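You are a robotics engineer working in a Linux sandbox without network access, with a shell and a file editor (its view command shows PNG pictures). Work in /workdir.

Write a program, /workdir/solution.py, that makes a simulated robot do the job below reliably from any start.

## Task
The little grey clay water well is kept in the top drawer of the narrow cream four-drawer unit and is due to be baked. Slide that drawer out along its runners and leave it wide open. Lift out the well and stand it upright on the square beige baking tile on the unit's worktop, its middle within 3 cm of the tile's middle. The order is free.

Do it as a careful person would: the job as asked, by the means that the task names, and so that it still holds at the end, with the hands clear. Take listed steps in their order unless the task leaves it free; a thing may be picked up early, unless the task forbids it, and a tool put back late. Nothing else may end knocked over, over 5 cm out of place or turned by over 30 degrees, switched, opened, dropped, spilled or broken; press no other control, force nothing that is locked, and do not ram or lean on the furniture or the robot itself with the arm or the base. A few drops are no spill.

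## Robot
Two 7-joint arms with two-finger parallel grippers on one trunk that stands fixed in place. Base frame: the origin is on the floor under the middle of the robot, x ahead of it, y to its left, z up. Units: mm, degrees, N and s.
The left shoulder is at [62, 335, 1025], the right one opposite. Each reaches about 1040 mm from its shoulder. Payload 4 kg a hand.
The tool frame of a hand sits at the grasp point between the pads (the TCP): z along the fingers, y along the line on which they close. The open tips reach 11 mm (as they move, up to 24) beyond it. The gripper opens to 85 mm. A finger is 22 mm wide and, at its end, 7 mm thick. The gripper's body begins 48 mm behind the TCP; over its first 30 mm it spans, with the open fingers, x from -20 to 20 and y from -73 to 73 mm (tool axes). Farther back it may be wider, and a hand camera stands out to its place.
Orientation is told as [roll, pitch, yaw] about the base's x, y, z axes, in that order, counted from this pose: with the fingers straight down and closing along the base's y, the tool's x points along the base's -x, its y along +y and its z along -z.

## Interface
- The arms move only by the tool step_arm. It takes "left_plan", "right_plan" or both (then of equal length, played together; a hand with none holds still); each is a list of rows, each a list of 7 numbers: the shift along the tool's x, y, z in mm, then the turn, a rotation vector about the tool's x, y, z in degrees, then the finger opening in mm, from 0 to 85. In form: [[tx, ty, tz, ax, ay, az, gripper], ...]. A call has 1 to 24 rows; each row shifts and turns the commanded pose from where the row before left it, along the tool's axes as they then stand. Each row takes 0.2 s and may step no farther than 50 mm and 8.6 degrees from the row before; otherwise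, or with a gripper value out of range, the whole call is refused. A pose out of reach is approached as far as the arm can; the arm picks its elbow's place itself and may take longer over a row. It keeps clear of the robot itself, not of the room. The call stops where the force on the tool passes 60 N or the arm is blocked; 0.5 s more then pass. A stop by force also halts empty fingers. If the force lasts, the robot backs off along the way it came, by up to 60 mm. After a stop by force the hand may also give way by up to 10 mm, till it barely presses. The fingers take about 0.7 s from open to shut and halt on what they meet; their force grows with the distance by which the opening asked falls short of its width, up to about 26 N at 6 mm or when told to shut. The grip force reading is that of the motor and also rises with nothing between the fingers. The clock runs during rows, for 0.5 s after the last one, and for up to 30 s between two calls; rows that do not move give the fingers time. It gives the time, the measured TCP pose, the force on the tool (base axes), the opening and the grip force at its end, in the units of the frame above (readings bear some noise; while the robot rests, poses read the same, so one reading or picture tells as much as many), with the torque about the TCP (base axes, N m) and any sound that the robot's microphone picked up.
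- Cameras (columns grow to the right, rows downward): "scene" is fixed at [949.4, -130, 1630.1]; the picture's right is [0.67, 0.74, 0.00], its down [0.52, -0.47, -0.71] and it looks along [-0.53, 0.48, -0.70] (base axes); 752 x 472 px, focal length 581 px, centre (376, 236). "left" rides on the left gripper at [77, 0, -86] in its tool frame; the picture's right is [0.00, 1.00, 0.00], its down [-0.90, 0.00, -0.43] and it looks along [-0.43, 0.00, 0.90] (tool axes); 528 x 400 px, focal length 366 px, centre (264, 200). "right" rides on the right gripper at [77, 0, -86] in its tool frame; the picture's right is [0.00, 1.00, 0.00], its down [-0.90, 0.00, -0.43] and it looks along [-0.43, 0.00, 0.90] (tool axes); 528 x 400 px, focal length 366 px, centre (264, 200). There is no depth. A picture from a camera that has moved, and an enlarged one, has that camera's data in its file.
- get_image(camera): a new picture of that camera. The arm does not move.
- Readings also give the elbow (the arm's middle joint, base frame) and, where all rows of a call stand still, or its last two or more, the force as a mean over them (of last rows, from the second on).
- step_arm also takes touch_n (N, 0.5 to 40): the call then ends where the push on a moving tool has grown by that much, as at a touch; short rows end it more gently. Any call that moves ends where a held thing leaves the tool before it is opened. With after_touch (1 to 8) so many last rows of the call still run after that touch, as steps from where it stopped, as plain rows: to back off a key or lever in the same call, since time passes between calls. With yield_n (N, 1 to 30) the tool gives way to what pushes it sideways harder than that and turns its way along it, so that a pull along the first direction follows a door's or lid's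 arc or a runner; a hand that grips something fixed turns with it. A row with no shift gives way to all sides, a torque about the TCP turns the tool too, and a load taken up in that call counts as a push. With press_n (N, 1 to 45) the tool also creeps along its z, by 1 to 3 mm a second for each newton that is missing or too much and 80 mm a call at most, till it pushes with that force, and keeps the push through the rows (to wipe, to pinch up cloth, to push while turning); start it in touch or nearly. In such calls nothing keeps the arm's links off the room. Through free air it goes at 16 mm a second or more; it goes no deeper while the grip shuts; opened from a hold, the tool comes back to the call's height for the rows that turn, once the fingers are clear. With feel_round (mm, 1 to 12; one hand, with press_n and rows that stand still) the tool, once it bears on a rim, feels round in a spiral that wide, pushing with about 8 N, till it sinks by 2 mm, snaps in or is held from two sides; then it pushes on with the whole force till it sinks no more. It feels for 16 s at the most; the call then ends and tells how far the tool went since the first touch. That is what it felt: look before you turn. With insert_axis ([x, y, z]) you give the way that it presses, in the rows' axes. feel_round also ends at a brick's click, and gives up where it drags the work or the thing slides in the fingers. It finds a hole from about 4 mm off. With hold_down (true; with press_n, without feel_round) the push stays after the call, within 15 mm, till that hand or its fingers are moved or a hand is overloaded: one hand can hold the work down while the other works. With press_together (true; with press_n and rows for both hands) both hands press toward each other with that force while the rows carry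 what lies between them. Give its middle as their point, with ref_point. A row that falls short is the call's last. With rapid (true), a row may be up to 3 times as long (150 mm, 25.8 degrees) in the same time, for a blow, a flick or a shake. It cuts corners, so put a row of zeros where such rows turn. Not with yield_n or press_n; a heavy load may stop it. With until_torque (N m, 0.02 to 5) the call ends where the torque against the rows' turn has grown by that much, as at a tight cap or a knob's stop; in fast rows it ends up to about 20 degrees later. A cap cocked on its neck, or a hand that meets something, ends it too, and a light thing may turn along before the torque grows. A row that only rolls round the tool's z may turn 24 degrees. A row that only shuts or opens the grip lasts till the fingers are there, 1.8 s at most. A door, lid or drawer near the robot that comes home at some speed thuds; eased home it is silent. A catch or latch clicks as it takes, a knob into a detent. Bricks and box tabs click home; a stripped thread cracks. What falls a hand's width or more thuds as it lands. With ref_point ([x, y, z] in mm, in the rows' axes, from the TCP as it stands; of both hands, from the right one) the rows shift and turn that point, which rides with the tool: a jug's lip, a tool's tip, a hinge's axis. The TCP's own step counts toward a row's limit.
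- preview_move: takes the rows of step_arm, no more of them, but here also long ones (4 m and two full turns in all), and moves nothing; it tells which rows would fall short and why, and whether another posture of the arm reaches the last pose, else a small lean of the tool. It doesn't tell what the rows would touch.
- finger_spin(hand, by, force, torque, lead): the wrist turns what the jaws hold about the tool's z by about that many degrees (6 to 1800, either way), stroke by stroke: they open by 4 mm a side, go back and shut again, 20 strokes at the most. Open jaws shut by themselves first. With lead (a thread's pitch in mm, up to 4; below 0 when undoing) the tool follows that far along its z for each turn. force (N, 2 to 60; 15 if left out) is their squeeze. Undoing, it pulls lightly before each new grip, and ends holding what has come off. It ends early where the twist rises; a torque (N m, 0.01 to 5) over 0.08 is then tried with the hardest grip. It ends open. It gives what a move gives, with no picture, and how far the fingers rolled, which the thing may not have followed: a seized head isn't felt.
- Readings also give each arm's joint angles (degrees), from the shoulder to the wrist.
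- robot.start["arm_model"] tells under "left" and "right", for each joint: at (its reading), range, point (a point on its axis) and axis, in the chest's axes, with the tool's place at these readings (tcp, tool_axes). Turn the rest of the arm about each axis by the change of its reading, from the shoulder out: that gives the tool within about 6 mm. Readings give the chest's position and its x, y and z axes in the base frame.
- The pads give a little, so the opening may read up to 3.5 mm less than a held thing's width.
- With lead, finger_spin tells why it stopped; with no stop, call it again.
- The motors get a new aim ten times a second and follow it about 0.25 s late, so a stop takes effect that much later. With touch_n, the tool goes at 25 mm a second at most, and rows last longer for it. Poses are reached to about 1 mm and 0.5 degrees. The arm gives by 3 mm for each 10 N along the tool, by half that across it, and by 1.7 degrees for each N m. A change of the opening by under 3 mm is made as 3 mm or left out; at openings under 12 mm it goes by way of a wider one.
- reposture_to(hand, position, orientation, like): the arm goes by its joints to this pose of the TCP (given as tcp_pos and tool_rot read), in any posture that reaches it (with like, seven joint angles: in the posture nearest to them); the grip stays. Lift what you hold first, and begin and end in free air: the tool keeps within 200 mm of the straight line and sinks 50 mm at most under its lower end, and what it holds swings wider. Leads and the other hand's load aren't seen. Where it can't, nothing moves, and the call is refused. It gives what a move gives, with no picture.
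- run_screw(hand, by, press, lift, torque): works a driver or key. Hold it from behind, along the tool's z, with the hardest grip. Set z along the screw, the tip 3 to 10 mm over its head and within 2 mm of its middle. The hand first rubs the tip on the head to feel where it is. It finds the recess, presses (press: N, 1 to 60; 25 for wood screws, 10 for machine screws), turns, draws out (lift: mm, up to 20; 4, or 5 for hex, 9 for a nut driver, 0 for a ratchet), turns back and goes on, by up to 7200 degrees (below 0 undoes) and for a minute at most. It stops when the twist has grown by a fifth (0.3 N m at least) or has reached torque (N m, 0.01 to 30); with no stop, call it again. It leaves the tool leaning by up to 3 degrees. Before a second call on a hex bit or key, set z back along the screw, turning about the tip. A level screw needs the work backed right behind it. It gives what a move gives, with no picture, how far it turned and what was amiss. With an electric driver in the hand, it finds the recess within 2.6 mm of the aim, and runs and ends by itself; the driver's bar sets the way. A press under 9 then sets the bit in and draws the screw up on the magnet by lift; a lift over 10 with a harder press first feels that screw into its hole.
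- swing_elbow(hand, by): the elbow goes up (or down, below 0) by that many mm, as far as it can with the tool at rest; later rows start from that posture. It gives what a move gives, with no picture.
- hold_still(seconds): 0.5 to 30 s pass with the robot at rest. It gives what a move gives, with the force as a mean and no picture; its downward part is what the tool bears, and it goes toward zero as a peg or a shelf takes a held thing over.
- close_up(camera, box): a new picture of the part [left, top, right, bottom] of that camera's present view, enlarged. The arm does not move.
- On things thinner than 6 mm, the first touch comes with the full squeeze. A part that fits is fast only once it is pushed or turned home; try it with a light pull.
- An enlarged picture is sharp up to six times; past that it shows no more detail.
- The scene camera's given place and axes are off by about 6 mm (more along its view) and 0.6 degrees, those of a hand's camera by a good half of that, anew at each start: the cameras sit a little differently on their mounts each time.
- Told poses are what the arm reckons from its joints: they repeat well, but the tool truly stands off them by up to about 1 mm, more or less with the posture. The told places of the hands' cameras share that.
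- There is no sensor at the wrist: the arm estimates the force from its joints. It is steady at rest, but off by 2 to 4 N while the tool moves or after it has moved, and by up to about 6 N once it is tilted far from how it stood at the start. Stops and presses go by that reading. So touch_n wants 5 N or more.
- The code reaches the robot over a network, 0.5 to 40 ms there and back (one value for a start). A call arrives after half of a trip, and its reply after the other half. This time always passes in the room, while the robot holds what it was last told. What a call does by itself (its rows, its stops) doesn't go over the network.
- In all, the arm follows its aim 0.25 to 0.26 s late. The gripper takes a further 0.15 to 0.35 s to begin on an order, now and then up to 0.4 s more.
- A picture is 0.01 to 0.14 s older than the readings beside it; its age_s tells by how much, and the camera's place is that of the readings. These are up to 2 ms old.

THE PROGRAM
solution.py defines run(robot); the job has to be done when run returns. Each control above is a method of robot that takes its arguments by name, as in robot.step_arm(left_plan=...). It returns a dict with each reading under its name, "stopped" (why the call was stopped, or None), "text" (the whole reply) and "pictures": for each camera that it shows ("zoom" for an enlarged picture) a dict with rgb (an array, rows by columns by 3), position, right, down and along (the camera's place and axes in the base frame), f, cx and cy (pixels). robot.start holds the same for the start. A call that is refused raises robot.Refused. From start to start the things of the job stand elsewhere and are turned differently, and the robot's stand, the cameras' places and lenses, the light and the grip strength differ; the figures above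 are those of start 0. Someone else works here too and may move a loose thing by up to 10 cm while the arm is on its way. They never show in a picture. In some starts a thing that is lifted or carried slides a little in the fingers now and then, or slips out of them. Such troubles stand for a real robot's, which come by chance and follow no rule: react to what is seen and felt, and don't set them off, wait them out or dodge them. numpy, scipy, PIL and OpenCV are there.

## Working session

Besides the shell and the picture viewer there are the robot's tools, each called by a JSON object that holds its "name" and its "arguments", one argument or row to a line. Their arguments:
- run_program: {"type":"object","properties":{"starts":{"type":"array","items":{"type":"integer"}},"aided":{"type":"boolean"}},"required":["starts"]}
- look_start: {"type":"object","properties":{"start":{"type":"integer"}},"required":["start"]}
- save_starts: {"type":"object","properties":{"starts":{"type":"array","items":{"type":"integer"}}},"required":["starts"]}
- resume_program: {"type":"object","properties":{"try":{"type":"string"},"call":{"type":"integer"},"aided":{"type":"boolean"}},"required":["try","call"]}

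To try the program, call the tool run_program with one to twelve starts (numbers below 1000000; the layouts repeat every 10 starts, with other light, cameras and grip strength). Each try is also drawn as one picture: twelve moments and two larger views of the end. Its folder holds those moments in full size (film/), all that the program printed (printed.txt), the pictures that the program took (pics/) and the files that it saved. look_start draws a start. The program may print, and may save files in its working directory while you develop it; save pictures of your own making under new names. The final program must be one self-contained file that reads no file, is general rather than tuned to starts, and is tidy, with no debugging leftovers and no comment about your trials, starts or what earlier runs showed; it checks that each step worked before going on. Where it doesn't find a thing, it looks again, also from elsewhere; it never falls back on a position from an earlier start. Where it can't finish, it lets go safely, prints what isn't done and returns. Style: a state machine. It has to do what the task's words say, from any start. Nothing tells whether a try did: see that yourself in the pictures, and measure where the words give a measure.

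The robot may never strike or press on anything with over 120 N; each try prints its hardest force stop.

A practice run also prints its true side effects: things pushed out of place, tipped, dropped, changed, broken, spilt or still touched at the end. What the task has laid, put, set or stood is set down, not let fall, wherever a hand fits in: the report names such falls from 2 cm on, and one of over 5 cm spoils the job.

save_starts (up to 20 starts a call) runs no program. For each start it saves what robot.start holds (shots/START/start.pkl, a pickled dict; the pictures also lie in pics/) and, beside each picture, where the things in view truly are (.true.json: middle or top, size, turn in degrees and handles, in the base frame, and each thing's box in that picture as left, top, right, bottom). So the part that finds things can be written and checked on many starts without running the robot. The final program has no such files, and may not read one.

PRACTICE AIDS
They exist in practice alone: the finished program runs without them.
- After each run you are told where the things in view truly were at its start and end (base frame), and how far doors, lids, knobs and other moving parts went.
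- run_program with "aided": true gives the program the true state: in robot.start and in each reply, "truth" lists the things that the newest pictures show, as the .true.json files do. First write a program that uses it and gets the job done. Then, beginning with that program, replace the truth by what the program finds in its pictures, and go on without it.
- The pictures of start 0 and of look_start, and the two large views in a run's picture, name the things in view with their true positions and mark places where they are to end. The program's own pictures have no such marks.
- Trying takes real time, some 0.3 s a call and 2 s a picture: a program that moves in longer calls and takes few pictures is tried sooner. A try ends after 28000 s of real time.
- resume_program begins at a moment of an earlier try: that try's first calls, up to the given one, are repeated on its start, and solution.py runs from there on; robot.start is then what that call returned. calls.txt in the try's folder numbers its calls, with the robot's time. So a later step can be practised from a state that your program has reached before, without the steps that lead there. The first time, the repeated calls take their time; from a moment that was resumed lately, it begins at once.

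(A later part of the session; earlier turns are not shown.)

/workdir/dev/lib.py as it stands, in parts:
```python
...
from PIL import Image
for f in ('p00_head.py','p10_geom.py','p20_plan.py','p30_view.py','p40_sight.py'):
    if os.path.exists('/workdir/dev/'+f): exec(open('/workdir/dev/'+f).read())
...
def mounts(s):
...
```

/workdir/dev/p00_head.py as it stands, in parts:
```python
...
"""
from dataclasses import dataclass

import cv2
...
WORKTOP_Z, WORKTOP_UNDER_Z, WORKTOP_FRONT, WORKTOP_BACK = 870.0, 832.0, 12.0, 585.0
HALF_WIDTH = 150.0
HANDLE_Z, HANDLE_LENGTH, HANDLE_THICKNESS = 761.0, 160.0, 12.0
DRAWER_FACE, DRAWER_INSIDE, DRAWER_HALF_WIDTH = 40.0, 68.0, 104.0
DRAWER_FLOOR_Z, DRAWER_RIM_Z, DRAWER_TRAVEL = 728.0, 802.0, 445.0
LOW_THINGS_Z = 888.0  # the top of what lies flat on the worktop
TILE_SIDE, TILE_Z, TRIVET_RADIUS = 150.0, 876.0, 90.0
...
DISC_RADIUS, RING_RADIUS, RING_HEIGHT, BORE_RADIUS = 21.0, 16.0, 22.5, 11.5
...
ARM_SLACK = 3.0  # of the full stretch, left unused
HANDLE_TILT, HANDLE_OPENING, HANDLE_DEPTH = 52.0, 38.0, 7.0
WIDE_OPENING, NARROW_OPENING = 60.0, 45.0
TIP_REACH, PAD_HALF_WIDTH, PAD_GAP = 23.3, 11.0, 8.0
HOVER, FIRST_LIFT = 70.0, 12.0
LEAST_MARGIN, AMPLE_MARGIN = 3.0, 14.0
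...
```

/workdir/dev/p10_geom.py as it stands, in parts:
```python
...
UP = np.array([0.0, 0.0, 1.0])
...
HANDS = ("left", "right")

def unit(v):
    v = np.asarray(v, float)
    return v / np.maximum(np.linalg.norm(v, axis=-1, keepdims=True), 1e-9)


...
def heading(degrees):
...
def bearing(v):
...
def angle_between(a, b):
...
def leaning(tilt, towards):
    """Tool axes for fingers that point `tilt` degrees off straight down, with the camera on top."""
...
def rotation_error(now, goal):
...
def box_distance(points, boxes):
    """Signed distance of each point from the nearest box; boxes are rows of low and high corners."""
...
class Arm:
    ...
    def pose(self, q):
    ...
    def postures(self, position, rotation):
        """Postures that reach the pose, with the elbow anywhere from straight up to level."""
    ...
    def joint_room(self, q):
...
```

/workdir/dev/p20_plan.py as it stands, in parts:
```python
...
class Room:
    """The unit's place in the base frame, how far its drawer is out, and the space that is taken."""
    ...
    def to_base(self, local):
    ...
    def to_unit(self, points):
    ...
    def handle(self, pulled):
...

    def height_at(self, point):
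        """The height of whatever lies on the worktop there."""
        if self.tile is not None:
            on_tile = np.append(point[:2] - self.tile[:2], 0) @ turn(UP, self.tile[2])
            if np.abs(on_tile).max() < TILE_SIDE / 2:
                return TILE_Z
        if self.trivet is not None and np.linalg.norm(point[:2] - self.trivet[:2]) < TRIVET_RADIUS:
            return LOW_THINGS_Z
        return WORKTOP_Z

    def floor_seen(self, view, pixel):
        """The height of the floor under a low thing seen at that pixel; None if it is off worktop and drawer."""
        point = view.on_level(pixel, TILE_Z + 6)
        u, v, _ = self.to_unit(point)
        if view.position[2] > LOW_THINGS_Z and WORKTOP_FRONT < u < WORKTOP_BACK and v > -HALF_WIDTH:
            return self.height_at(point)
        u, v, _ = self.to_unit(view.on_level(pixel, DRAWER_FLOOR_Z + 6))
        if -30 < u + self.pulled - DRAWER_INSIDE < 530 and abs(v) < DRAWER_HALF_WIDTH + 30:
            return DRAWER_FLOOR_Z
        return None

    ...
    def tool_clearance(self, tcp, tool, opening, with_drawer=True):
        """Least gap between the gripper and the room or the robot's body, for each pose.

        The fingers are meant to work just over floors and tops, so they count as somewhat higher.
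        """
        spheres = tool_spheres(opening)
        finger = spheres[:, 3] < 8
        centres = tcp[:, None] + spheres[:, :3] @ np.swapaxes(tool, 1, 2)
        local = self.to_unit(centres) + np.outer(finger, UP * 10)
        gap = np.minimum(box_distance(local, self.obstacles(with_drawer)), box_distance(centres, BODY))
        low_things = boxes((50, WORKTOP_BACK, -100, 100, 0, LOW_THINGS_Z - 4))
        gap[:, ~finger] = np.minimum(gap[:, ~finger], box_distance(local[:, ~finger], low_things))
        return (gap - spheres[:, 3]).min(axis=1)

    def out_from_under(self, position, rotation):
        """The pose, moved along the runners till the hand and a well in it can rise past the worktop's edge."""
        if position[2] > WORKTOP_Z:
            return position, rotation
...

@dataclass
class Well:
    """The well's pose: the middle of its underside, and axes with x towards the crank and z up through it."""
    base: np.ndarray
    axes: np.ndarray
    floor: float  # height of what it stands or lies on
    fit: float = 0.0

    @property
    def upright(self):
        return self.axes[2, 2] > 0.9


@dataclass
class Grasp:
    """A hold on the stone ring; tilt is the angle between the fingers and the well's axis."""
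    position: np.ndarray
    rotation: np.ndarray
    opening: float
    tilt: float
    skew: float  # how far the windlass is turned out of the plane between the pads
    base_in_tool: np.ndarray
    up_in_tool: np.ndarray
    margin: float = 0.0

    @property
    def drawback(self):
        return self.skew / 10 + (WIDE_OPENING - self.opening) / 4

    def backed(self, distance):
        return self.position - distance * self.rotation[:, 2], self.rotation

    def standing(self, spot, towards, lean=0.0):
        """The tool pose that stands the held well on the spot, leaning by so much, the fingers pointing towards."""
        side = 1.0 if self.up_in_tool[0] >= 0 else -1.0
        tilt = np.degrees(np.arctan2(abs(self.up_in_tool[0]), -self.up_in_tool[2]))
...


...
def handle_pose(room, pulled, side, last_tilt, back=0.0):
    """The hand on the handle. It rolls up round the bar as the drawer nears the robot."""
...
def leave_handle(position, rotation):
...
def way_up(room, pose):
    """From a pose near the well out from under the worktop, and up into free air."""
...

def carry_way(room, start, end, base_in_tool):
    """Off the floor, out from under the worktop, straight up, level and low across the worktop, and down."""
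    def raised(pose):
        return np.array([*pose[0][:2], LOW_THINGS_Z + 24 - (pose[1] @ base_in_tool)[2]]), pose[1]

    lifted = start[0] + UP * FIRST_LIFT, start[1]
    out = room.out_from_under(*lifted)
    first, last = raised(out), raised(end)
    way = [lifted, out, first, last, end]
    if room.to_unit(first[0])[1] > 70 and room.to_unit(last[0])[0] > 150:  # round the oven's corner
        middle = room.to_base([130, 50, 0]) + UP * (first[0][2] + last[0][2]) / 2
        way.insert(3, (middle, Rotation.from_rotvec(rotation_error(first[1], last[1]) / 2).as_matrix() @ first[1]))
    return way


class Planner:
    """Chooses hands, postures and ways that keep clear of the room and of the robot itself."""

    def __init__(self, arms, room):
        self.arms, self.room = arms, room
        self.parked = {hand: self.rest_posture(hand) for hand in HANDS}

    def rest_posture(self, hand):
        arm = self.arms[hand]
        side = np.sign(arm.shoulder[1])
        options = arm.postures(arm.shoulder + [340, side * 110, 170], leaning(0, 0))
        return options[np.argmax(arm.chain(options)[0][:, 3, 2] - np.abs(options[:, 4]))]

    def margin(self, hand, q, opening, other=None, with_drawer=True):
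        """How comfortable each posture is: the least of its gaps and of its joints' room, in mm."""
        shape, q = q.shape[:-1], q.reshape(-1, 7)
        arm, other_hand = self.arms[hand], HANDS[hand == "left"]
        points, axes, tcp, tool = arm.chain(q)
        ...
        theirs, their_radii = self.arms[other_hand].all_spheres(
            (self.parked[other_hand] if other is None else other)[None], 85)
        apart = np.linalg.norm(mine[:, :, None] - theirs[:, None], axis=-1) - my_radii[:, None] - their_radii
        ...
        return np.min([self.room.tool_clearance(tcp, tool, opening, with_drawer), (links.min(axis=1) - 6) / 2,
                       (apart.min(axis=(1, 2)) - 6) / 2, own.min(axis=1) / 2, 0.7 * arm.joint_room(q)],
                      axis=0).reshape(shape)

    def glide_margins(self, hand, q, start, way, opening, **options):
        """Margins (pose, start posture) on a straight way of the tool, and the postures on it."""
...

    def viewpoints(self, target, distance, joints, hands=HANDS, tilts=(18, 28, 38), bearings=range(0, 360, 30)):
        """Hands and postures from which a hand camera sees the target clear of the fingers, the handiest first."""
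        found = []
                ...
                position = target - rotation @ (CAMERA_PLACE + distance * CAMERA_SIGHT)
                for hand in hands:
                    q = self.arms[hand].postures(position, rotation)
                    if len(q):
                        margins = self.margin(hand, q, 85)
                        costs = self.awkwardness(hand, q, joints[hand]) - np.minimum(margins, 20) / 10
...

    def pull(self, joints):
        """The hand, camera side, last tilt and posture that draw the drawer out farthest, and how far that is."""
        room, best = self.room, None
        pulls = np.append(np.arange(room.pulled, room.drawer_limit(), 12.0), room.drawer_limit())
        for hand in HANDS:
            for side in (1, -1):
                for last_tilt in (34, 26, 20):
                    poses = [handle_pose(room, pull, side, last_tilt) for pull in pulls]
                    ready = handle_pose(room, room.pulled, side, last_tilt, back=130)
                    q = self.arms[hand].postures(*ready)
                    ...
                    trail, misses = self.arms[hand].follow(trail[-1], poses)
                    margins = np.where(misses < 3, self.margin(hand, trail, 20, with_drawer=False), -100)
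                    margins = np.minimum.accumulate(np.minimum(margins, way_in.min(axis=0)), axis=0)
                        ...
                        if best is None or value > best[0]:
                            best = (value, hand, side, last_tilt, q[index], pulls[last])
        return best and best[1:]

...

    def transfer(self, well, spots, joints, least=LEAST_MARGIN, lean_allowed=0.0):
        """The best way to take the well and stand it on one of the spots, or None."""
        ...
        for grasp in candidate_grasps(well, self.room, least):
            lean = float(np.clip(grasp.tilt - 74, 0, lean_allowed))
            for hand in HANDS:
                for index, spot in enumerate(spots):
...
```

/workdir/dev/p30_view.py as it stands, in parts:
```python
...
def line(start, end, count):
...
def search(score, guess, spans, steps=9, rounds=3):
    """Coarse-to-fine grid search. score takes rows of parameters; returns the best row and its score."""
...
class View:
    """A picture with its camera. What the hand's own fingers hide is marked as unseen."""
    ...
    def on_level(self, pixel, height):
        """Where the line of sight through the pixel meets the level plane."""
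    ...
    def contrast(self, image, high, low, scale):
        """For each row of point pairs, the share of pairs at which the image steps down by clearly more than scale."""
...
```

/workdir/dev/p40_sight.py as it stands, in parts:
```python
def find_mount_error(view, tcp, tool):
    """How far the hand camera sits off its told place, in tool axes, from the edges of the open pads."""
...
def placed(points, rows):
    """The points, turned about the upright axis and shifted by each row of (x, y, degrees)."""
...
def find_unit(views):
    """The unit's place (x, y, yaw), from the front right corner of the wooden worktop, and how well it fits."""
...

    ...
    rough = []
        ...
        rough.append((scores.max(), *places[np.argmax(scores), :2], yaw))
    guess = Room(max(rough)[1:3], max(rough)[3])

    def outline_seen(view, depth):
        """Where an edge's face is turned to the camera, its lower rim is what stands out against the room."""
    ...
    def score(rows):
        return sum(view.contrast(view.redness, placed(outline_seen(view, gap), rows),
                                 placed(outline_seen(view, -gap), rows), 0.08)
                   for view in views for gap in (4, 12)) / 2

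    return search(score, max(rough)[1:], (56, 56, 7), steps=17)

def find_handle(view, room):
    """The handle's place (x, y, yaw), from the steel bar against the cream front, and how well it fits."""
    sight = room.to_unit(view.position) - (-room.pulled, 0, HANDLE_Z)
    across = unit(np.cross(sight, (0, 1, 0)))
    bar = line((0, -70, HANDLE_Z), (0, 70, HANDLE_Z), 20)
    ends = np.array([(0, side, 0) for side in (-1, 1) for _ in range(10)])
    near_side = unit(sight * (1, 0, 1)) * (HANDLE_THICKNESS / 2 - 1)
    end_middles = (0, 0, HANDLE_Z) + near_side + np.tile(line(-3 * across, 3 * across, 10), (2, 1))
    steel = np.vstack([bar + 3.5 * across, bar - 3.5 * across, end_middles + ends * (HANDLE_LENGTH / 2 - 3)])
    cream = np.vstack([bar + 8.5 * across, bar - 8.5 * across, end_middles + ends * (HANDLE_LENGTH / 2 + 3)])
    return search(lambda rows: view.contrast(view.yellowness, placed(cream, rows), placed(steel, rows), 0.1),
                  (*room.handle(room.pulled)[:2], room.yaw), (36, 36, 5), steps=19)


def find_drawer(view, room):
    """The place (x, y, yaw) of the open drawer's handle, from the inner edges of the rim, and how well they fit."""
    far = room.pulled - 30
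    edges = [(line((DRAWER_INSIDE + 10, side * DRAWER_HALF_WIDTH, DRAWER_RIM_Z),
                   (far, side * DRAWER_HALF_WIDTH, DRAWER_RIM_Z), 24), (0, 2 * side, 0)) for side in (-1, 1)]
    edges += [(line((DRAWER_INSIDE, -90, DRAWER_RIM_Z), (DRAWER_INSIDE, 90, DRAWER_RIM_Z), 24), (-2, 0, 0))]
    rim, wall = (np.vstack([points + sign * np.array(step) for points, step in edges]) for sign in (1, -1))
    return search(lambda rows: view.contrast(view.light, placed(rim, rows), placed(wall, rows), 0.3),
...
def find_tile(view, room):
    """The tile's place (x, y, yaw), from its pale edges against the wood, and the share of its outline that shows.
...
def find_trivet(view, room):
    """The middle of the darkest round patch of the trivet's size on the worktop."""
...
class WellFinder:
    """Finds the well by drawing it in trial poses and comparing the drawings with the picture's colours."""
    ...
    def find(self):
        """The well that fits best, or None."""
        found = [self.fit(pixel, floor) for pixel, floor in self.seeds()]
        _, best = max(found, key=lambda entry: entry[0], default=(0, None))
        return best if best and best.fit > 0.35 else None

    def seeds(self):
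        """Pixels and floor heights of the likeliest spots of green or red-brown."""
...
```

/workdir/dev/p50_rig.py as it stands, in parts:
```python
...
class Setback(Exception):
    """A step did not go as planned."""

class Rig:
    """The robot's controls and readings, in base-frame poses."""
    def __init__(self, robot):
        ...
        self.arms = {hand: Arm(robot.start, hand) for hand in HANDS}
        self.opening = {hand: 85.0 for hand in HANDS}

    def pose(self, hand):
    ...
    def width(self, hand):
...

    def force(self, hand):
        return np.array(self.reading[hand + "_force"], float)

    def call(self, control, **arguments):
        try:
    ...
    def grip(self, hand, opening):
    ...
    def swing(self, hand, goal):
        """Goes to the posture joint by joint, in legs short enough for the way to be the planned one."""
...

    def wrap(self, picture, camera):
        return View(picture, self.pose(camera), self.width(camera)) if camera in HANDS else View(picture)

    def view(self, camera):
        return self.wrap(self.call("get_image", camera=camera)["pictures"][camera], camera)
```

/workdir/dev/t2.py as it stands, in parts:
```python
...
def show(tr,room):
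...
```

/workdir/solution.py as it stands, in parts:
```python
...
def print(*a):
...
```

```bash
cd /workdir/dev && python - <<'EOF'
h=open('p00_head.py').read()
h=h.replace("from dataclasses import dataclass\n","from collections import Counter\nfrom dataclasses import dataclass, replace\nfrom enum import Enum\n")
h=h.replace("HANDLE_TILT, HANDLE_OPENING, HANDLE_DEPTH = 52.0, 38.0, 7.0\n","HANDLE_TILT, HANDLE_DEPTH, HANDLE_STANDOFF = 52.0, 7.0, 130.0\nHANDLE_OPENING, HANDLE_RELEASE, FULL_OPENING = 38.0, 26.0, 85.0\n")
open('p00_head.py','w').write(h)

p=open('p20_plan.py').read()
p=p.replace('''        gap[:, ~finger] = np.minimum(gap[:, ~finger], box_distance(local[:, ~finger], low_things))
''','''        gap[:, ~finger] = np.minimum(gap[:, ~finger], box_distance(local[:, ~finger], low_things))
        if self.trivet is not None:
            beside = np.linalg.norm(centres[..., :2] - self.trivet[:2], axis=-1) - TRIVET_RADIUS
            over_or_under = np.maximum(local[..., 2] - LOW_THINGS_Z, WORKTOP_Z - local[..., 2])
            gap = np.minimum(gap, np.maximum(beside, over_or_under))
''')
p=p.replace('''    def height_at(self, point):''','''    def tile_middle(self):
        return np.array([*self.tile[:2], TILE_Z])

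    def spare_spots(self):
        """Bare places near the worktop's front edge where the well can wait for a new grasp."""
        spots = self.to_base([(u, v, WORKTOP_Z) for u, v in ((58, 122), (62, 200), (58, -108))])
        around = [45 * heading(angle) for angle in range(0, 360, 45)]
        return [spot for spot in spots if all(self.height_at(spot + step) == WORKTOP_Z for step in around)]

    def height_at(self, point):''')
i=p.index("def carry_way"); j=p.index("class Planner")
p=p[:i]+'''def carry_way(room, start, end, base_in_tool):
    """Off the floor, out from under the worktop, straight up, level and low across, and straight down.

    The well stays over the drawer or the worktop all the way.
    """
    def raised(pose):
        return np.array([*pose[0][:2], LOW_THINGS_Z + 24 - (pose[1] @ base_in_tool)[2]]), pose[1]

    lifted = start[0] + UP * min(FIRST_LIFT, raised(start)[0][2] - start[0][2]), start[1]
    out = room.out_from_under(*lifted)
    first, last = raised(out), raised(end)
    (u0, v0, _), (u1, v1, _) = room.to_unit([first[0], last[0]])
    way = [lifted, out, first]
    if u0 < WORKTOP_FRONT and abs(v1) > 80:
        corner = (WORKTOP_FRONT + 25, np.clip(v1, -80, 80))
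    elif max(v0, v1) > 110 and max(u0, u1) > 150:  # round the oven
        corner = (120, 60)
    else:
        return way + [last, end]
    share = np.hypot(corner[0] - u0, corner[1] - v0)
    share /= share + np.hypot(corner[0] - u1, corner[1] - v1)
    rotation = Rotation.from_rotvec(rotation_error(first[1], last[1]) * share).as_matrix() @ first[1]
    return way + [raised((room.to_base([*corner, 0]), rotation)), last, end]


'''+p[j:]
p=p.replace('''        self.parked = {hand: self.rest_posture(hand) for hand in HANDS}

    def rest_posture(self, hand):
        arm = self.arms[hand]
        side = np.sign(arm.shoulder[1])
        options = arm.postures(arm.shoulder + [340, side * 110, 170], leaning(0, 0))
''','''        self.parked = {hand: self.rest_posture(hand) for hand in HANDS}
        self.failed_grasps = []

    def rest_posture(self, hand, tilt=0.0, towards=0.0):
        """The arm drawn in, high over the robot's own stand."""
        arm = self.arms[hand]
        side = np.sign(arm.shoulder[1])
        options = arm.postures(arm.shoulder + [340 + tilt, side * 110, 170 + 2 * tilt], leaning(tilt, towards))
''')
p=p.replace("(self.parked[other_hand] if other is None else other)[None], 85)","(self.parked[other_hand] if other is None else other)[None], FULL_OPENING)")
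p=p.replace("margins = self.margin(hand, q, 85)","margins = self.margin(hand, q, FULL_OPENING)")
p=p.replace("own.min(axis=1) / 2, 0.7 * arm.joint_room(q)],\n                      axis=0).reshape(shape)","own.min(axis=1) / 2, 0.7 * arm.joint_room(q),\n                       0.4 * np.abs(q[:, 3])], axis=0).reshape(shape)")
p=p.replace("the least of its gaps and of its joints' room, in mm.","the least of its gaps, its joints' room and its elbow's bend, as mm.")
p=p.replace("def viewpoints(self, target, distance, joints, hands=HANDS, tilts=(18, 28, 38), bearings=range(0, 360, 30)):","def viewpoints(self, target, distance, tilts, bearings, joints):")
p=p.replace("                for hand in hands:\n                    q = self.arms[hand].postures(position, rotation)","                for hand in HANDS:\n                    q = self.arms[hand].postures(position, rotation)")
p=p.replace('''"""The hand, camera side, last tilt and posture that draw the drawer out farthest, and how far that is."""''','''"""The way of pulling that draws the drawer out farthest, or None."""''')
p=p.replace("last_tilt, back=130)","last_tilt, back=HANDLE_STANDOFF)")
p=p.replace("margins = np.where(misses < 3, self.margin(hand, trail, 20, with_drawer=False), -100)","margins = np.where(misses < 3, self.margin(hand, trail, HANDLE_RELEASE, with_drawer=False), -100)")
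p=p.replace('''best = (value, hand, side, last_tilt, q[index], pulls[last])
        return best and best[1:]''','''best = (value, Pull(hand, side, last_tilt, q[index], pulls[last]))
        return best and best[1]''')
p=p.replace('''@dataclass
class Transfer:''','''@dataclass
class Pull:
    """How the drawer is drawn out."""
    hand: str
    side: int  # of the hand's camera
    last_tilt: float
    posture: np.ndarray  # standing off the handle
    distance: float


@dataclass
class Transfer:''')
p=p.replace('''    margin: float
    final: bool = False
''','''    margin: float

    @property
    def end(self):
        return self.grasp.standing(self.spot, self.towards, self.lean)
''')
p=p.replace('''    def transfer(self, well, spots, joints, least=LEAST_MARGIN, lean_allowed=0.0):''','''    def has_failed(self, grasp):
        return any(np.linalg.norm(grasp.position - failed.position) < 15
                   and np.linalg.norm(rotation_error(grasp.rotation, failed.rotation)) < 0.3
                   for failed in self.failed_grasps)

    def transfer(self, well, spots, joints, least):''')
p=p.replace('''            lean = float(np.clip(grasp.tilt - 74, 0, lean_allowed))
''','''            if self.has_failed(grasp):
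                continue
            lean = float(np.clip(grasp.tilt - 70, 0, 32))
''')
p+='''
    def redirect(self, transfer, spots, q):
        """The transfer of the well that is already in the hand, sent on to one of these spots; or None."""
        hand, grasp, start = transfer.hand, transfer.grasp, self.arms[transfer.hand].pose(q)
        options = []
        for spot in spots:
            others = [towards for _, towards in self.set_down(hand, grasp, spot, transfer.lean)]
            for towards in [transfer.towards] + others:
                option = replace(transfer, spot=spot, towards=towards)
                way = carry_way(self.room, start, option.end, grasp.base_in_tool)
                option.margin = self.glide_margins(hand, q[None], start, way, grasp.opening)[0][1:].min()
                options.append(option)
        options = [option for option in options if option.margin >= 0]
        return max(options, key=lambda option: min(option.margin, 2 * LEAST_MARGIN), default=None)

    def retreat(self, hand, q, opening):
        """The way back along the fingers and up, as far back as there is room."""
        position, rotation = start = self.arms[hand].pose(q)
        ways = []
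        for distance in (HOVER, HOVER / 2, 0.0):
            back = position - distance * rotation[:, 2], rotation
            way = [back] + way_up(self.room, back)
            margins = self.glide_margins(hand, q[None], start, way, opening)[0]
            ways.append((min(margins.min() - margins[0, 0], 0, key=float) if margins.min() < 0 else 0, distance))
        return max(ways)[1]
'''
p=p.replace('''            ways.append((min(margins.min() - margins[0, 0], 0, key=float) if margins.min() < 0 else 0, distance))
        return max(ways)[1]
''','''            ways.append((min(margins.min() + 2, margins[0, 0], 0.0), distance))
        return max(ways)[1]
''').replace('''"""The way back along the fingers and up, as far back as there is room."""''','''"""How far there is room for the hand to draw back along its fingers before it rises."""''')
open('p20_plan.py','w').write(p)

s=open('p40_sight.py').read()
s=s.replace('''        return sum(view.contrast(view.redness, placed(outline_seen(view, gap), rows),
                                 placed(outline_seen(view, -gap), rows), 0.08)
                   for view in views for gap in (4, 12)) / 2
''','''        edges = sum(view.contrast(view.redness, placed(outline_seen(view, gap), rows),
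                                  placed(outline_seen(view, -gap), rows), 0.08) for view in views for gap in (4, 12))
        joint = sum(view.contrast(view.light, placed(seam + (0, gap, 0), rows), placed(seam, rows), 0.2)
                    for view in views for gap in (-7, 7))
        return edges / 2 + joint / 8
''').replace('''    guess = Room(max(rough)[1:3], max(rough)[3])
''','''    guess = Room(max(rough)[1:3], max(rough)[3])
    seam = line((WORKTOP_FRONT + 10, HALF_WIDTH, WORKTOP_Z), (140, HALF_WIDTH, WORKTOP_Z), 10)
''')
s=s.replace('''        found = [self.fit(pixel, floor) for pixel, floor in self.seeds()]
        _, best = max(found, key=lambda entry: entry[0], default=(0, None))
        return best if best and best.fit > 0.35 else None
''','''        best_score, best = 0.0, None
        for pixel, floor in self.seeds():
            score, well = self.fit(pixel, floor)
            if score > best_score and well.fit > 0.3:
                best_score, best = score, well
            if well.fit > 0.5:
                break
        return best
''')
open('p40_sight.py','w').write(s)

r=open('p50_rig.py').read()
r=r.replace('''        self.opening = {hand: 85.0 for hand in HANDS}
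''','''        self.opening = {hand: FULL_OPENING for hand in HANDS}
        self.mounts = {hand: (np.zeros(3), 0.35) for hand in HANDS}  # each camera's error and how sure that is
''')
r=r.replace('''    def force(self, hand):
        return np.array(self.reading[hand + "_force"], float)

''','')
i=r.index("    def wrap(")
r=r[:i]+'''    def wrap(self, picture, camera):
        if camera not in HANDS:
            return View(picture)
        return View(picture, self.pose(camera), self.width(camera), self.mounts[camera][0])

    def view(self, camera, picture=None):
        """A new picture, unless one is given. Open fingers in it serve to calibrate a hand's camera."""
        picture = picture or self.call("get_image", camera=camera)["pictures"][camera]
        if camera in HANDS and self.width(camera) > FULL_OPENING - 1 and self.mounts[camera][1] < 0.75:
            found = find_mount_error(View(picture), *self.pose(camera))
            self.mounts[camera] = max(self.mounts[camera], found, key=lambda entry: entry[1])
        return self.wrap(picture, camera)

    def close_up(self, camera, view, pixel, radius):
        size = np.array(view.seen.shape[::-1])
        box = np.concatenate([np.maximum(pixel - radius, 0), np.minimum(pixel + radius, size)]).astype(int)
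        return self.wrap(self.call("close_up", camera=camera, box=box.tolist())["pictures"]["zoom"], camera)
'''
open('p50_rig.py','w').write(r)
EOF
cat > p60_job.py <<'EOF'


# ---------------------------------------------------------------- the job

class State(Enum):
    LOCATE_UNIT = "finding the drawer unit"
    LOCATE_TILE = "finding the tile"
    LOCATE_HANDLE = "finding the handle"
    GRIP_HANDLE = "gripping the handle"
    PULL = "pulling the drawer"
    LOCATE_WELL = "finding the well"
    PLAN = "choosing a grasp"
    REACH = "reaching for the well"
    GRASP = "grasping the well"
    CARRY = "carrying the well"
    AIM = "aiming at the tile"
    SET_DOWN = "setting the well down"
    STAND_BACK = "standing back"
    DONE = "done"


MOST_VISITS, MOST_SETBACKS = 14, 10
WIDE_OPEN = 0.85 * DRAWER_TRAVEL
CLOSE_ENOUGH = 18.0  # of the 30 mm that the well may stand off the tile's middle
ALL_ROUND = range(0, 360, 30)


class Job:
    """The state machine. Each state is the method of that name, and returns the next state."""

    def __init__(self, robot):
        self.rig = Rig(robot)
        self.room = Room((5000.0, 0.0), 0.0)  # out of everything's way until the unit is found
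        self.planner = Planner(self.rig.arms, self.room)
        self.start_views = {camera: self.rig.view(camera, picture)
                            for camera, picture in robot.start["pictures"].items()}
        self.visits = Counter()
        self.unit_found = self.drawer_out = self.holding = False
        self.hand = HANDS[0]  # the one at work
        self.working_at = None  # "handle" or "well" while that hand is not in free air
        self.pull_plan = self.transfer = self.well = self.last_place = None

    def run(self):
        state, setbacks = State.LOCATE_UNIT, 0
        while state is not State.DONE and self.visits[state] < MOST_VISITS and setbacks < MOST_SETBACKS:
            self.visits[state] += 1
            try:
                state = getattr(self, state.name.lower())()
            except Setback as setback:
                print(f"While {state.value}: {setback}.")
                setbacks += 1
                state = self.recover()
        if state is not State.DONE:
            self.let_go()
        self.report()

    def first_open_step(self):
        if not self.unit_found:
            return State.LOCATE_UNIT
        if self.room.tile is None:
            return State.LOCATE_TILE
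        if not self.drawer_out:
            return State.LOCATE_HANDLE
        return State.LOCATE_WELL if self.well is None else State.PLAN

    # ------------------------------------------------------------ states

    def locate_unit(self):
        views = list(self.start_views.values())
        if self.visits[State.LOCATE_UNIT] > 1:
            towards = (0, 35, -35)[self.visits[State.LOCATE_UNIT] % 3]
            for hand in HANDS:
                self.travel(hand, self.planner.rest_posture(hand, 45, towards))
            views = [self.rig.view(camera) for camera in ("scene", *HANDS)]
        place, fit = find_unit(views)
        if fit < 0.6:
            raise Setback("the worktop's corner is not in the pictures")
        self.room.origin[:2], self.room.yaw, self.unit_found = place[:2], place[2], True
        return self.first_open_step()

    def locate_tile(self):
        def views():
            if self.visits[State.LOCATE_TILE] == 1:
                yield self.start_views["scene"]
            yield self.rig.view("scene")
            for u in (300, 150, 450):
                if self.go_and_face((u, 0, WORKTOP_Z), 420, (38, 50, 62), ALL_ROUND):
                    yield self.rig.view(self.hand)

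        for view in views():
            if self.see_tile(view):
                trivet, darkness = find_trivet(view, self.room)
                self.room.trivet = trivet if darkness > 0.4 else self.room.trivet
                return self.first_open_step()
        raise Setback("no tile is seen on the worktop")

    def locate_handle(self):
        room = self.room
        plan = self.pull_plan = self.planner.pull(self.rig.joints())
        if plan is None:
            raise Setback("neither hand can reach the handle")
        self.put_to_work(plan.hand, plan.posture, FULL_OPENING)
        place, fit = find_handle(self.rig.view(plan.hand), room)
        in_position = fit >= 0.5
        if not in_position and self.go_and_face((-room.pulled, 0, HANDLE_Z), 300, (50, 62), (-30, 0, 30)):
            place, fit = find_handle(self.rig.view(self.hand), room)
        if fit < 0.45:
            self.unit_found = room.pulled > 0
            raise Setback("the handle is not where the worktop says")
        shift = np.linalg.norm(place[:2] - room.handle(room.pulled)[:2])
        in_position &= shift < 4 and abs(place[2] - room.yaw) < 1.5
        if room.pulled > 0:
            room.pulled = max(0.0, -room.to_unit([*place[:2], 0])[0])
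        else:
            room.origin[:2], room.yaw = place[:2], place[2]
        return State.GRIP_HANDLE if in_position else State.LOCATE_HANDLE

    def grip_handle(self):
        self.working_at = "handle"
        self.rig.opening[self.hand] = HANDLE_OPENING
        self.glide([self.on_handle(self.room.pulled, back=40)])
        self.glide([self.on_handle(self.room.pulled)], step=8, touch_n=10)
        if abs(self.rig.grip(self.hand, 0) - HANDLE_THICKNESS) > 4:
            raise Setback("the fingers did not shut on the bar")
        return State.PULL

    def pull(self):
        """Eases the drawer off its catch and draws it out, each stroke starting in line with where the bar is."""
        room, hand, goal = self.room, self.hand, self.pull_plan.distance

        def bar():
            position, rotation = self.rig.pose(hand)
            return room.to_unit(position + HANDLE_DEPTH * rotation[:, 2])

        aim, asked, stopped = self.on_handle(room.pulled), room.pulled, None
        stroke, step = 40, 5
        while asked < goal and not stopped:
            asked = min(goal, asked + stroke)
            position, rotation = self.on_handle(asked)
            _, sideways, height = bar()
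            start, aim = aim, (position + room.left * sideways + UP * (height - HANDLE_Z), rotation)
            stopped = self.rig.glide(hand, [aim], step=step, start=start)
            if self.rig.width(hand) < HANDLE_THICKNESS / 2:
                stopped = "the bar left the fingers"
            room.pulled = max(0.0, -bar()[0])
            stroke, step = 100, 12
        if stopped and room.pulled < goal - 20:
            raise Setback(stopped)
        self.withdraw()
        self.drawer_out = room.pulled > WIDE_OPEN or self.visits[State.PULL] >= 3
        return self.first_open_step()

    def locate_well(self):
        """Looks where the well was last known to be, then over the whole drawer and the worktop."""
        room = self.room
        middle = (DRAWER_INSIDE - room.pulled) / 2 + 40
        lookouts = [((middle, 0, DRAWER_FLOOR_Z), 400, (18, 28), (-90, 90)),
                    ((middle, 0, DRAWER_FLOOR_Z), 400, (18, 28), (-120, -60, 60, 120)),
                    ((10, 0, DRAWER_FLOOR_Z), 320, (45, 55), (-30, 0, 30)),
                    ((150 - room.pulled, 0, DRAWER_FLOOR_Z), 320, (18, 28), ALL_ROUND),
                    ((120, 60, WORKTOP_Z), 400, (28, 38, 50), ALL_ROUND),
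                    ((380, 0, WORKTOP_Z), 360, (50, 62), ALL_ROUND),
                    ((70, 260, WORKTOP_Z), 330, (18, 28, 38), ALL_ROUND)]
        if self.last_place is not None:
            lookouts.sort(key=lambda lookout: np.linalg.norm(room.to_base(lookout[0]) - self.last_place))
            self.well = self.see_well(self.hand)
        for lookout in lookouts:
            if self.well is None and self.go_and_face(*lookout):
                self.well = self.see_well(self.hand)
        if self.well is None:
            raise Setback("the well is neither in the drawer nor on the worktop")
        self.last_place = self.well.base
        return State.PLAN

    def plan(self):
        """Straight to the tile if there is room for it; else by way of a spare spot, for a better grasp."""
        if self.well_is_placed():
            return State.STAND_BACK
        well, joints, tile = self.well, self.rig.joints(), [self.room.tile_middle()]
        direct = self.planner.transfer(well, tile, joints, LEAST_MARGIN)
        if direct is None or (direct.margin < 2 * LEAST_MARGIN and well.floor < WORKTOP_UNDER_Z):
            direct = direct or self.planner.transfer(well, tile, joints, 0.0)
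            spots = [spot for spot in self.room.spare_spots()
                     if np.linalg.norm(spot - well.base) > 20 or not well.upright]
            staged = self.planner.transfer(well, spots, joints, -LEAST_MARGIN)
            if direct is None or (staged is not None and staged.margin > direct.margin + LEAST_MARGIN):
                direct = staged
        self.transfer = direct
        if self.transfer is None:
            self.planner.failed_grasps.clear()
            raise Setback("no hand can take the well where it is")
        return State.REACH

    def reach(self):
        """Goes in by stages and looks at each, following the well if it is a little off."""
        grasp = self.transfer.grasp
        self.put_to_work(self.transfer.hand, self.transfer.posture, grasp.opening)
        for standoff in (HOVER, HOVER / 2 - 3, None):
            seen = self.see_well(self.hand)
            if seen is None and self.working_at:
                raise Setback("the well is no longer in front of the hand")
            if seen is not None:
                expected, self.well, self.last_place = self.well, seen, seen.base
                if not seen.is_like(expected):
                    self.withdraw()
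                    return State.PLAN
                grasp.position = grasp.position + seen.base - expected.base
            if standoff is not None:
                way = [] if self.working_at else [self.room.out_from_under(*grasp.backed(standoff))]
                self.working_at = "well"
                self.glide(way + [grasp.backed(standoff)], step=15)
        return State.GRASP

    def grasp(self):
        grasp = self.transfer.grasp
        self.planner.failed_grasps.append(grasp)
        self.rig.glide(self.hand, [grasp.backed(0)], step=4, touch_n=8)
        if np.linalg.norm(self.rig.pose(self.hand)[0] - grasp.position) > 6:
            raise Setback("the fingers met something on their way in")
        if abs(self.rig.grip(self.hand, 0) - 2 * RING_RADIUS) > 5:
            raise Setback("the fingers did not shut on the stone ring")
        self.planner.failed_grasps.pop()
        self.holding, self.well = True, None
        return State.CARRY

    def carry(self):
        way = carry_way(self.room, self.rig.pose(self.hand), self.transfer.end, self.transfer.grasp.base_in_tool)
        self.glide(way[:3], step=15)
        self.glide(way[3:-1], step=20)
        return State.AIM if self.transfer.spot[2] == TILE_Z else State.SET_DOWN

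    def aim(self):
        """Looks for the tile under the held well, then from higher up and from the scene camera."""
        position, rotation = self.rig.pose(self.hand)
        seen = self.see_tile(self.rig.view(self.hand))
        if not seen:
            self.glide([(position + UP * 50 - 60 * rotation[:, 2], rotation)])
            seen = self.see_tile(self.rig.view(self.hand)) or self.see_tile(self.rig.view("scene"))
            self.glide([(position, rotation)])
        if not seen:
            self.room.tile = None
            return self.redirect()
        if np.linalg.norm(self.room.tile_middle() - self.transfer.spot) > 5 and self.visits[State.AIM] < 10:
            return self.redirect()
        return State.SET_DOWN

    def set_down(self):
        """Lowers the well till it is felt to stand, lets go, draws back and looks at it."""
        position, rotation = self.transfer.end
        self.rig.glide(self.hand, [(position - UP * 6, rotation)], step=2.5, touch_n=6)
        self.check_hold()
        if self.rig.pose(self.hand)[0][2] > position[2] + 10 and self.rig.width(self.hand) > RING_RADIUS:
            self.rig.glide(self.hand, [(position - UP * 6, rotation)], step=1.5, touch_n=8)
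        self.rig.grip(self.hand, WIDE_OPENING)
        self.holding, self.last_place = False, self.transfer.spot
        self.withdraw()
        return self.first_open_step()

    def stand_back(self):
        """Parks the arm, and makes sure from the scene camera that nothing has moved since."""
        self.travel(self.hand, self.planner.parked[self.hand])
        view = self.rig.view("scene")
        tile, fit = find_tile(view, self.room)
        well = self.well_in("scene", view) if fit > 0.6 else None
        if well is not None and self.visits[State.STAND_BACK] < 3 and np.linalg.norm(well.base[:2] - tile[:2]) > 26:
            raise Setback("the well is off the tile's middle")
        return State.DONE

    # ------------------------------------------------------------ setbacks and the end

    def recover(self):
        """Frees the hand, unless it still holds the well, and picks the state to go on from."""
        try:
            if self.holding:
                return self.redirect()
            self.well = None
            self.withdraw()
        except Setback as setback:
            print(f"While recovering: {setback}.")
        return State.CARRY if self.holding else self.first_open_step()

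    def let_go(self):
        """Lowers a held well onto what is under it, and takes the hand away."""
        try:
            if self.holding:
                position, rotation = self.rig.pose(self.hand)
                base = position + rotation @ self.transfer.grasp.base_in_tool
                drop = base[2] - self.room.floor_under(base) + 6
                self.rig.glide(self.hand, [(position - UP * drop, rotation)], step=4, touch_n=6)
                self.holding = False
            self.withdraw()
            self.travel(self.hand, self.planner.parked[self.hand])
        except Setback as setback:
            print(f"While letting go: {setback}.")

    def report(self):
        if self.room.pulled > WIDE_OPEN:
            print(f"The drawer is out by {self.room.pulled:.0f} mm.")
        else:
            print("Not done: the drawer is not wide open.")
        if self.well_is_placed():
            print(f"The well stands {self.well_offset():.0f} mm from the tile's middle.")
        else:
            print("Not done: the well is not seen standing on the middle of the tile.")

    # ------------------------------------------------------------ looking

    def see_tile(self, view):
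        """Takes the tile's place from the picture if it shows; a new place needs more proof than the old one."""
        place, fit = find_tile(view, self.room)
        known = fit > 0.28 and self.room.tile is not None and np.linalg.norm(place[:2] - self.room.tile[:2]) < 25
        if known or fit > 0.42:
            self.room.tile = place
        return known or fit > 0.42

    def see_well(self, hand):
        """Looks for the well with that hand's camera, and notes the tile and the drawer's walls where they show."""
        view = self.rig.view(hand)
        self.see_tile(view)
        if self.last_place is None:
            place, fit = find_drawer(view, self.room)
            if fit > 0.5:
                self.room.line_up(place)
        return self.well_in(hand, view)

    def well_in(self, camera, view):
        """The well in the picture, or None. Far spots are looked at enlarged."""
        finder = WellFinder(view, self.room)
        for pixel, floor in finder.seeds():
            pixels_a_mm = view.focal / np.linalg.norm(view.on_level(pixel, floor) - view.position)
            if pixels_a_mm > 1.7:
                return finder.find()
            well = WellFinder(self.rig.close_up(camera, view, pixel, 65 * pixels_a_mm), self.room).find()
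            if well is not None:
                return well
        return None

    def well_offset(self):
        return float(np.linalg.norm(self.well.base[:2] - self.room.tile[:2]))

    def well_is_placed(self):
        return (self.well is not None and self.room.tile is not None and self.well.upright
                and self.well_offset() < CLOSE_ENOUGH)

    def go_and_face(self, target, distance, tilts, bearings):
        """Brings a hand's camera to face a point of the unit's frame; False if no arm can."""
        options = self.planner.viewpoints(self.room.to_base(target), distance, tilts, bearings, self.rig.joints())
        for hand, posture in options[:3]:
            try:
                self.put_to_work(hand, posture, FULL_OPENING)
                return True
            except NoRoute:
                continue
        return False

    # ------------------------------------------------------------ moving

    def on_handle(self, pulled, back=0.0):
        return handle_pose(self.room, pulled, self.pull_plan.side, self.pull_plan.last_tilt, back)

    def glide(self, way, **options):
        stopped = self.rig.glide(self.hand, way, **options)
        if self.holding:
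            self.check_hold()
        if stopped:
            raise Setback(stopped)

    def check_hold(self):
        if self.rig.width(self.hand) < 2.5:
            self.holding, self.last_place = False, self.rig.pose(self.hand)[0]
            self.rig.call("hold_still", seconds=2)
            raise Setback("the well slipped out of the fingers")

    def redirect(self):
        """Sends the held well on to the tile as it now lies, or else to a spare spot."""
        q = self.rig.joints()[self.hand]
        transfer = None if self.room.tile is None else self.planner.redirect(self.transfer, [self.room.tile_middle()], q)
        transfer = transfer or self.planner.redirect(self.transfer, self.room.spare_spots(), q)
        if transfer is None:
            raise Setback("the hand can reach no place to stand the well")
        self.transfer = transfer
        return State.CARRY

    def withdraw(self):
        """Opens the hand just enough and takes it from the handle or the well into free air."""
        hand, working_at = self.hand, self.working_at
        if working_at == "handle":
            self.rig.grip(hand, HANDLE_RELEASE)
            self.glide(leave_handle(*self.rig.pose(hand)))
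        elif working_at == "well":
            if self.rig.opening[hand] == 0:
                self.rig.grip(hand, self.transfer.grasp.opening)
            position, rotation = self.rig.pose(hand)
            distance = self.planner.retreat(hand, self.rig.joints()[hand], self.rig.opening[hand])
            back = position - distance * rotation[:, 2], rotation
            self.glide([back] + way_up(self.room, back), step=15)
        self.working_at = None

    def travel(self, hand, posture):
        joints = self.rig.joints()
        if np.abs(joints[hand] - posture).max() < 0.3:
            return
        route = self.planner.route(hand, joints[hand], posture, self.rig.width(hand), joints[other_than(hand)])
        if route is None:
            raise NoRoute(f"the {hand} arm has no free way")
        for goal in route:
            self.rig.swing(hand, goal)

    def put_to_work(self, hand, posture, opening):
        """Parks the other arm and brings this one to the posture, with the fingers open so far."""
        self.withdraw()
        other, parked = other_than(hand), self.planner.parked
        if np.abs(self.rig.joints()[other] - parked[other]).max() > 8:
            try:
                self.travel(other, parked[other])
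            except NoRoute:
                self.travel(hand, parked[hand])
                self.travel(other, parked[other])
        self.hand = hand
        if opening < self.rig.opening[hand]:
            self.rig.grip(hand, opening)
        self.travel(hand, posture)
        if opening > self.rig.opening[hand]:
            self.rig.grip(hand, opening)


def run(robot):
    Job(robot).run()
EOF
python - <<'EOF'
p=open('p20_plan.py').read()
p=p.replace('''    def tile_middle(self):''','''    def line_up(self, place):
        """Turns and shifts the frame sideways so that the open drawer's handle is at that place (x, y, yaw)."""
        self.yaw = place[2]
        self.origin = self.origin + self.left * self.to_unit([*place[:2], 0])[1]

    def tile_middle(self):''')
p=p.replace('''    def floor_seen(self, view, pixel):''','''    def floor_under(self, point):
        over_worktop = self.to_unit(point)[0] > WORKTOP_FRONT and point[2] > WORKTOP_UNDER_Z
        return self.height_at(point) if over_worktop else DRAWER_FLOOR_Z

    def floor_seen(self, view, pixel):''')
p=p.replace('''        return self.axes[2, 2] > 0.9
''','''        return self.axes[2, 2] > 0.9

    def is_like(self, other):
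        """Whether a grasp chosen for the other pose still suits this one."""
        axis = 0 if self.upright else 2
        turned = angle_between(self.axes[:, axis], other.axes[:, axis])
        return (self.upright == other.upright and np.linalg.norm(self.base - other.base) < 7
                and (turned < 12 or self.upright and turned > 168))
''')
p=p.replace('HANDS[hand == "left"]','other_than(hand)')
open('p20_plan.py','w').write(p)
g=open('p10_geom.py').read()
g=g.replace('''def unit(v):''','''def other_than(hand):
    return HANDS[1 - HANDS.index(hand)]


def unit(v):''')
open('p10_geom.py','w').write(g)
r=open('p50_rig.py').read()
r=r.replace('''class Rig:''','''class NoRoute(Setback):
    """No free way to a posture was found; the arm has not moved."""


class Rig:''')
open('p50_rig.py','w').write(r)
EOF
cat > dbg.py <<'EOF'


import time as _time
np.set_printoptions(precision=1,suppress=True,linewidth=200)
def log(*a):
    with open('log.txt','a') as f: print(*a,file=f)
_call=Rig.call
def call(self,control,**a):
    try: rep=_call(self,control,**a)
    except Setback as e:
        log('   REFUSED',e); raise
    if control in('step_arm','reposture_to'):
        h=a.get('hand') or ('left' if 'left_plan' in a else 'right')
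        log('     ',control[:4],h[0],rep['t'],rep[h+'_tcp_pos'],'F',rep[h+'_force'],'w',rep[h+'_width'],'q',np.round(rep[h+'_joint angles']).astype(int),('dq %.0f'%np.abs(np.array(a['like'])-rep[h+'_joint angles']).max()) if 'like' in a else '',('STOP '+rep['stopped'][:130]) if rep['stopped'] else '')
    else: log('     ',control,a)
    return rep
Rig.call=call
def _wrap(cls,name,fmt):
    fn=getattr(cls,name) if cls else globals()[name]
    def w(*a,**k):
        t=_time.process_time()
        try: r=fn(*a,**k)
        except Setback as e:
            log(name,'SETBACK',e); raise
        log(name,fmt(r,*a),'(%.1fs)'%(_time.process_time()-t)); return r
    if cls: setattr(cls,name,w)
    else: globals()[name]=w
for _s in State:
    if _s is not State.DONE: _wrap(Job,_s.name.lower(),lambda r,j:'==> '+r.name)
for _n in('find_unit','find_handle','find_drawer','find_tile','find_trivet','find_mount_error'): _wrap(None,_n,lambda r,*a:f'{r[0]} {r[1]:.2f}')
_wrap(WellFinder,'fit',lambda r,f,*a:f'score {r[0]:.0f} fit {r[1].fit:.2f} base {r[1].base} unit {f.room.to_unit(r[1].base)} upright {r[1].upright} yaw {bearing(r[1].axes[:,0 if r[1].upright else 2]):.0f}')
_tr=lambda tr,pl,*a:None if tr is None else f"{tr.hand} tilt {tr.grasp.tilt} op {tr.grasp.opening} az {(bearing(tr.grasp.rotation[:,2])-pl.room.yaw+180)%360-180:.0f} top {tr.grasp.up_in_tool[0]>0} skew {tr.grasp.skew:.0f} gm {tr.grasp.margin:.1f} to {pl.room.to_unit(tr.spot)} az {tr.towards-pl.room.yaw:.0f} lean {tr.lean} m {tr.margin:.1f}"
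_wrap(Planner,'transfer',_tr); _wrap(Planner,'redirect',_tr); _wrap(Planner,'retreat',lambda r,*a:r)
_wrap(Planner,'pull',lambda r,*a:r); _wrap(Planner,'route',lambda r,*a:r and len(r))
EOF
cat > build.sh <<'EOF'
#!/bin/bash
cd /workdir/dev; cat p00_head.py p10_geom.py p20_plan.py p30_view.py p40_sight.py p50_rig.py p60_job.py "$@" > ../solution.py; python -c "exec(open('../solution.py').read())" && wc -l ../solution.py
EOF
chmod +x build.sh; ./build.sh dbg.py; python c4.py | head -7
```

```text
1594 ../solution.py
unit 20 mean [-2.6  2.3 -0.1 10.2] std [7.5 7.  0.6 0.9] max [18.2 15.3  1.3 11.6] min score 0.74
unit all 20 mean [-2.9  2.4 -0.1 14.3] std [4.1 5.  0.4 1.5] max [10.8 13.4  0.8 17.4] min score 1.18
tile 20 mean [ 3.  -2.1  3.   8.6] std [3.5 1.1 0.4 0.6] max [9.2 4.2 3.6 9.6] min score 0.71
trivet 20 mean [144.5  -0.7   7.9] std [2.5 1.8 0.9] max [147.    5.    9.9] min score 0.67
handle 14 mean [-1.5  0.1 -0.2  7.1] std [0.9 1.1 0.5 0.2] max [3.  2.1 0.9 7.4] min score 0.68
handle2 14 mean [-1.7  0.3 -0.3  6.9] std [1.2 1.5 0.6 0.3] max [3.3 2.9 1.6 7.2] min score 0.61
drawer 14 mean [ 3.4 -0.6  0.   6.7] std [5.2 1.2 0.2 0.7] max [22.   2.4  0.5  7.5] min score 0.46
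```

```bash
cd /workdir/dev && python - <<'EOF'
s=open('p40_sight.py').read()
i=s.index("def find_handle"); j=s.index("def find_drawer")
s=s[:i]+'''def find_handle(view, room):
    """The handle's place (x, y, yaw), from the steel bar against the cream front, and how well it fits.

    It is sought from where it is thought to be back to where it is with the drawer shut.
    """
    def fit_near(pulled):
        sight = room.to_unit(view.position) - (-pulled, 0, HANDLE_Z)
        across = unit(np.cross(sight, (0, 1, 0)))
        bar = line((0, -70, HANDLE_Z), (0, 70, HANDLE_Z), 20)
        ends = np.array([(0, side, 0) for side in (-1, 1) for _ in range(10)])
        near_side = unit(sight * (1, 0, 1)) * (HANDLE_THICKNESS / 2 - 1)
        rims = (0, 0, HANDLE_Z) + near_side + np.tile(line(-3 * across, 3 * across, 10), (2, 1))
        steel = np.vstack([bar + 3.5 * across, bar - 3.5 * across, rims + ends * (HANDLE_LENGTH / 2 - 3)])
        cream = np.vstack([bar + 8.5 * across, bar - 8.5 * across, rims + ends * (HANDLE_LENGTH / 2 + 3)])
        return search(lambda rows: view.contrast(view.yellowness, placed(cream, rows), placed(steel, rows), 0.1),
                      (*room.handle(pulled)[:2], room.yaw), (36, 36, 5), steps=19)

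    return max(map(fit_near, np.arange(room.pulled, -40, -60)), key=lambda found: found[1])


'''+s[j:]
open('p40_sight.py','w').write(s)
EOF
./build.sh dbg.py
```

```text
1600 ../solution.py
```

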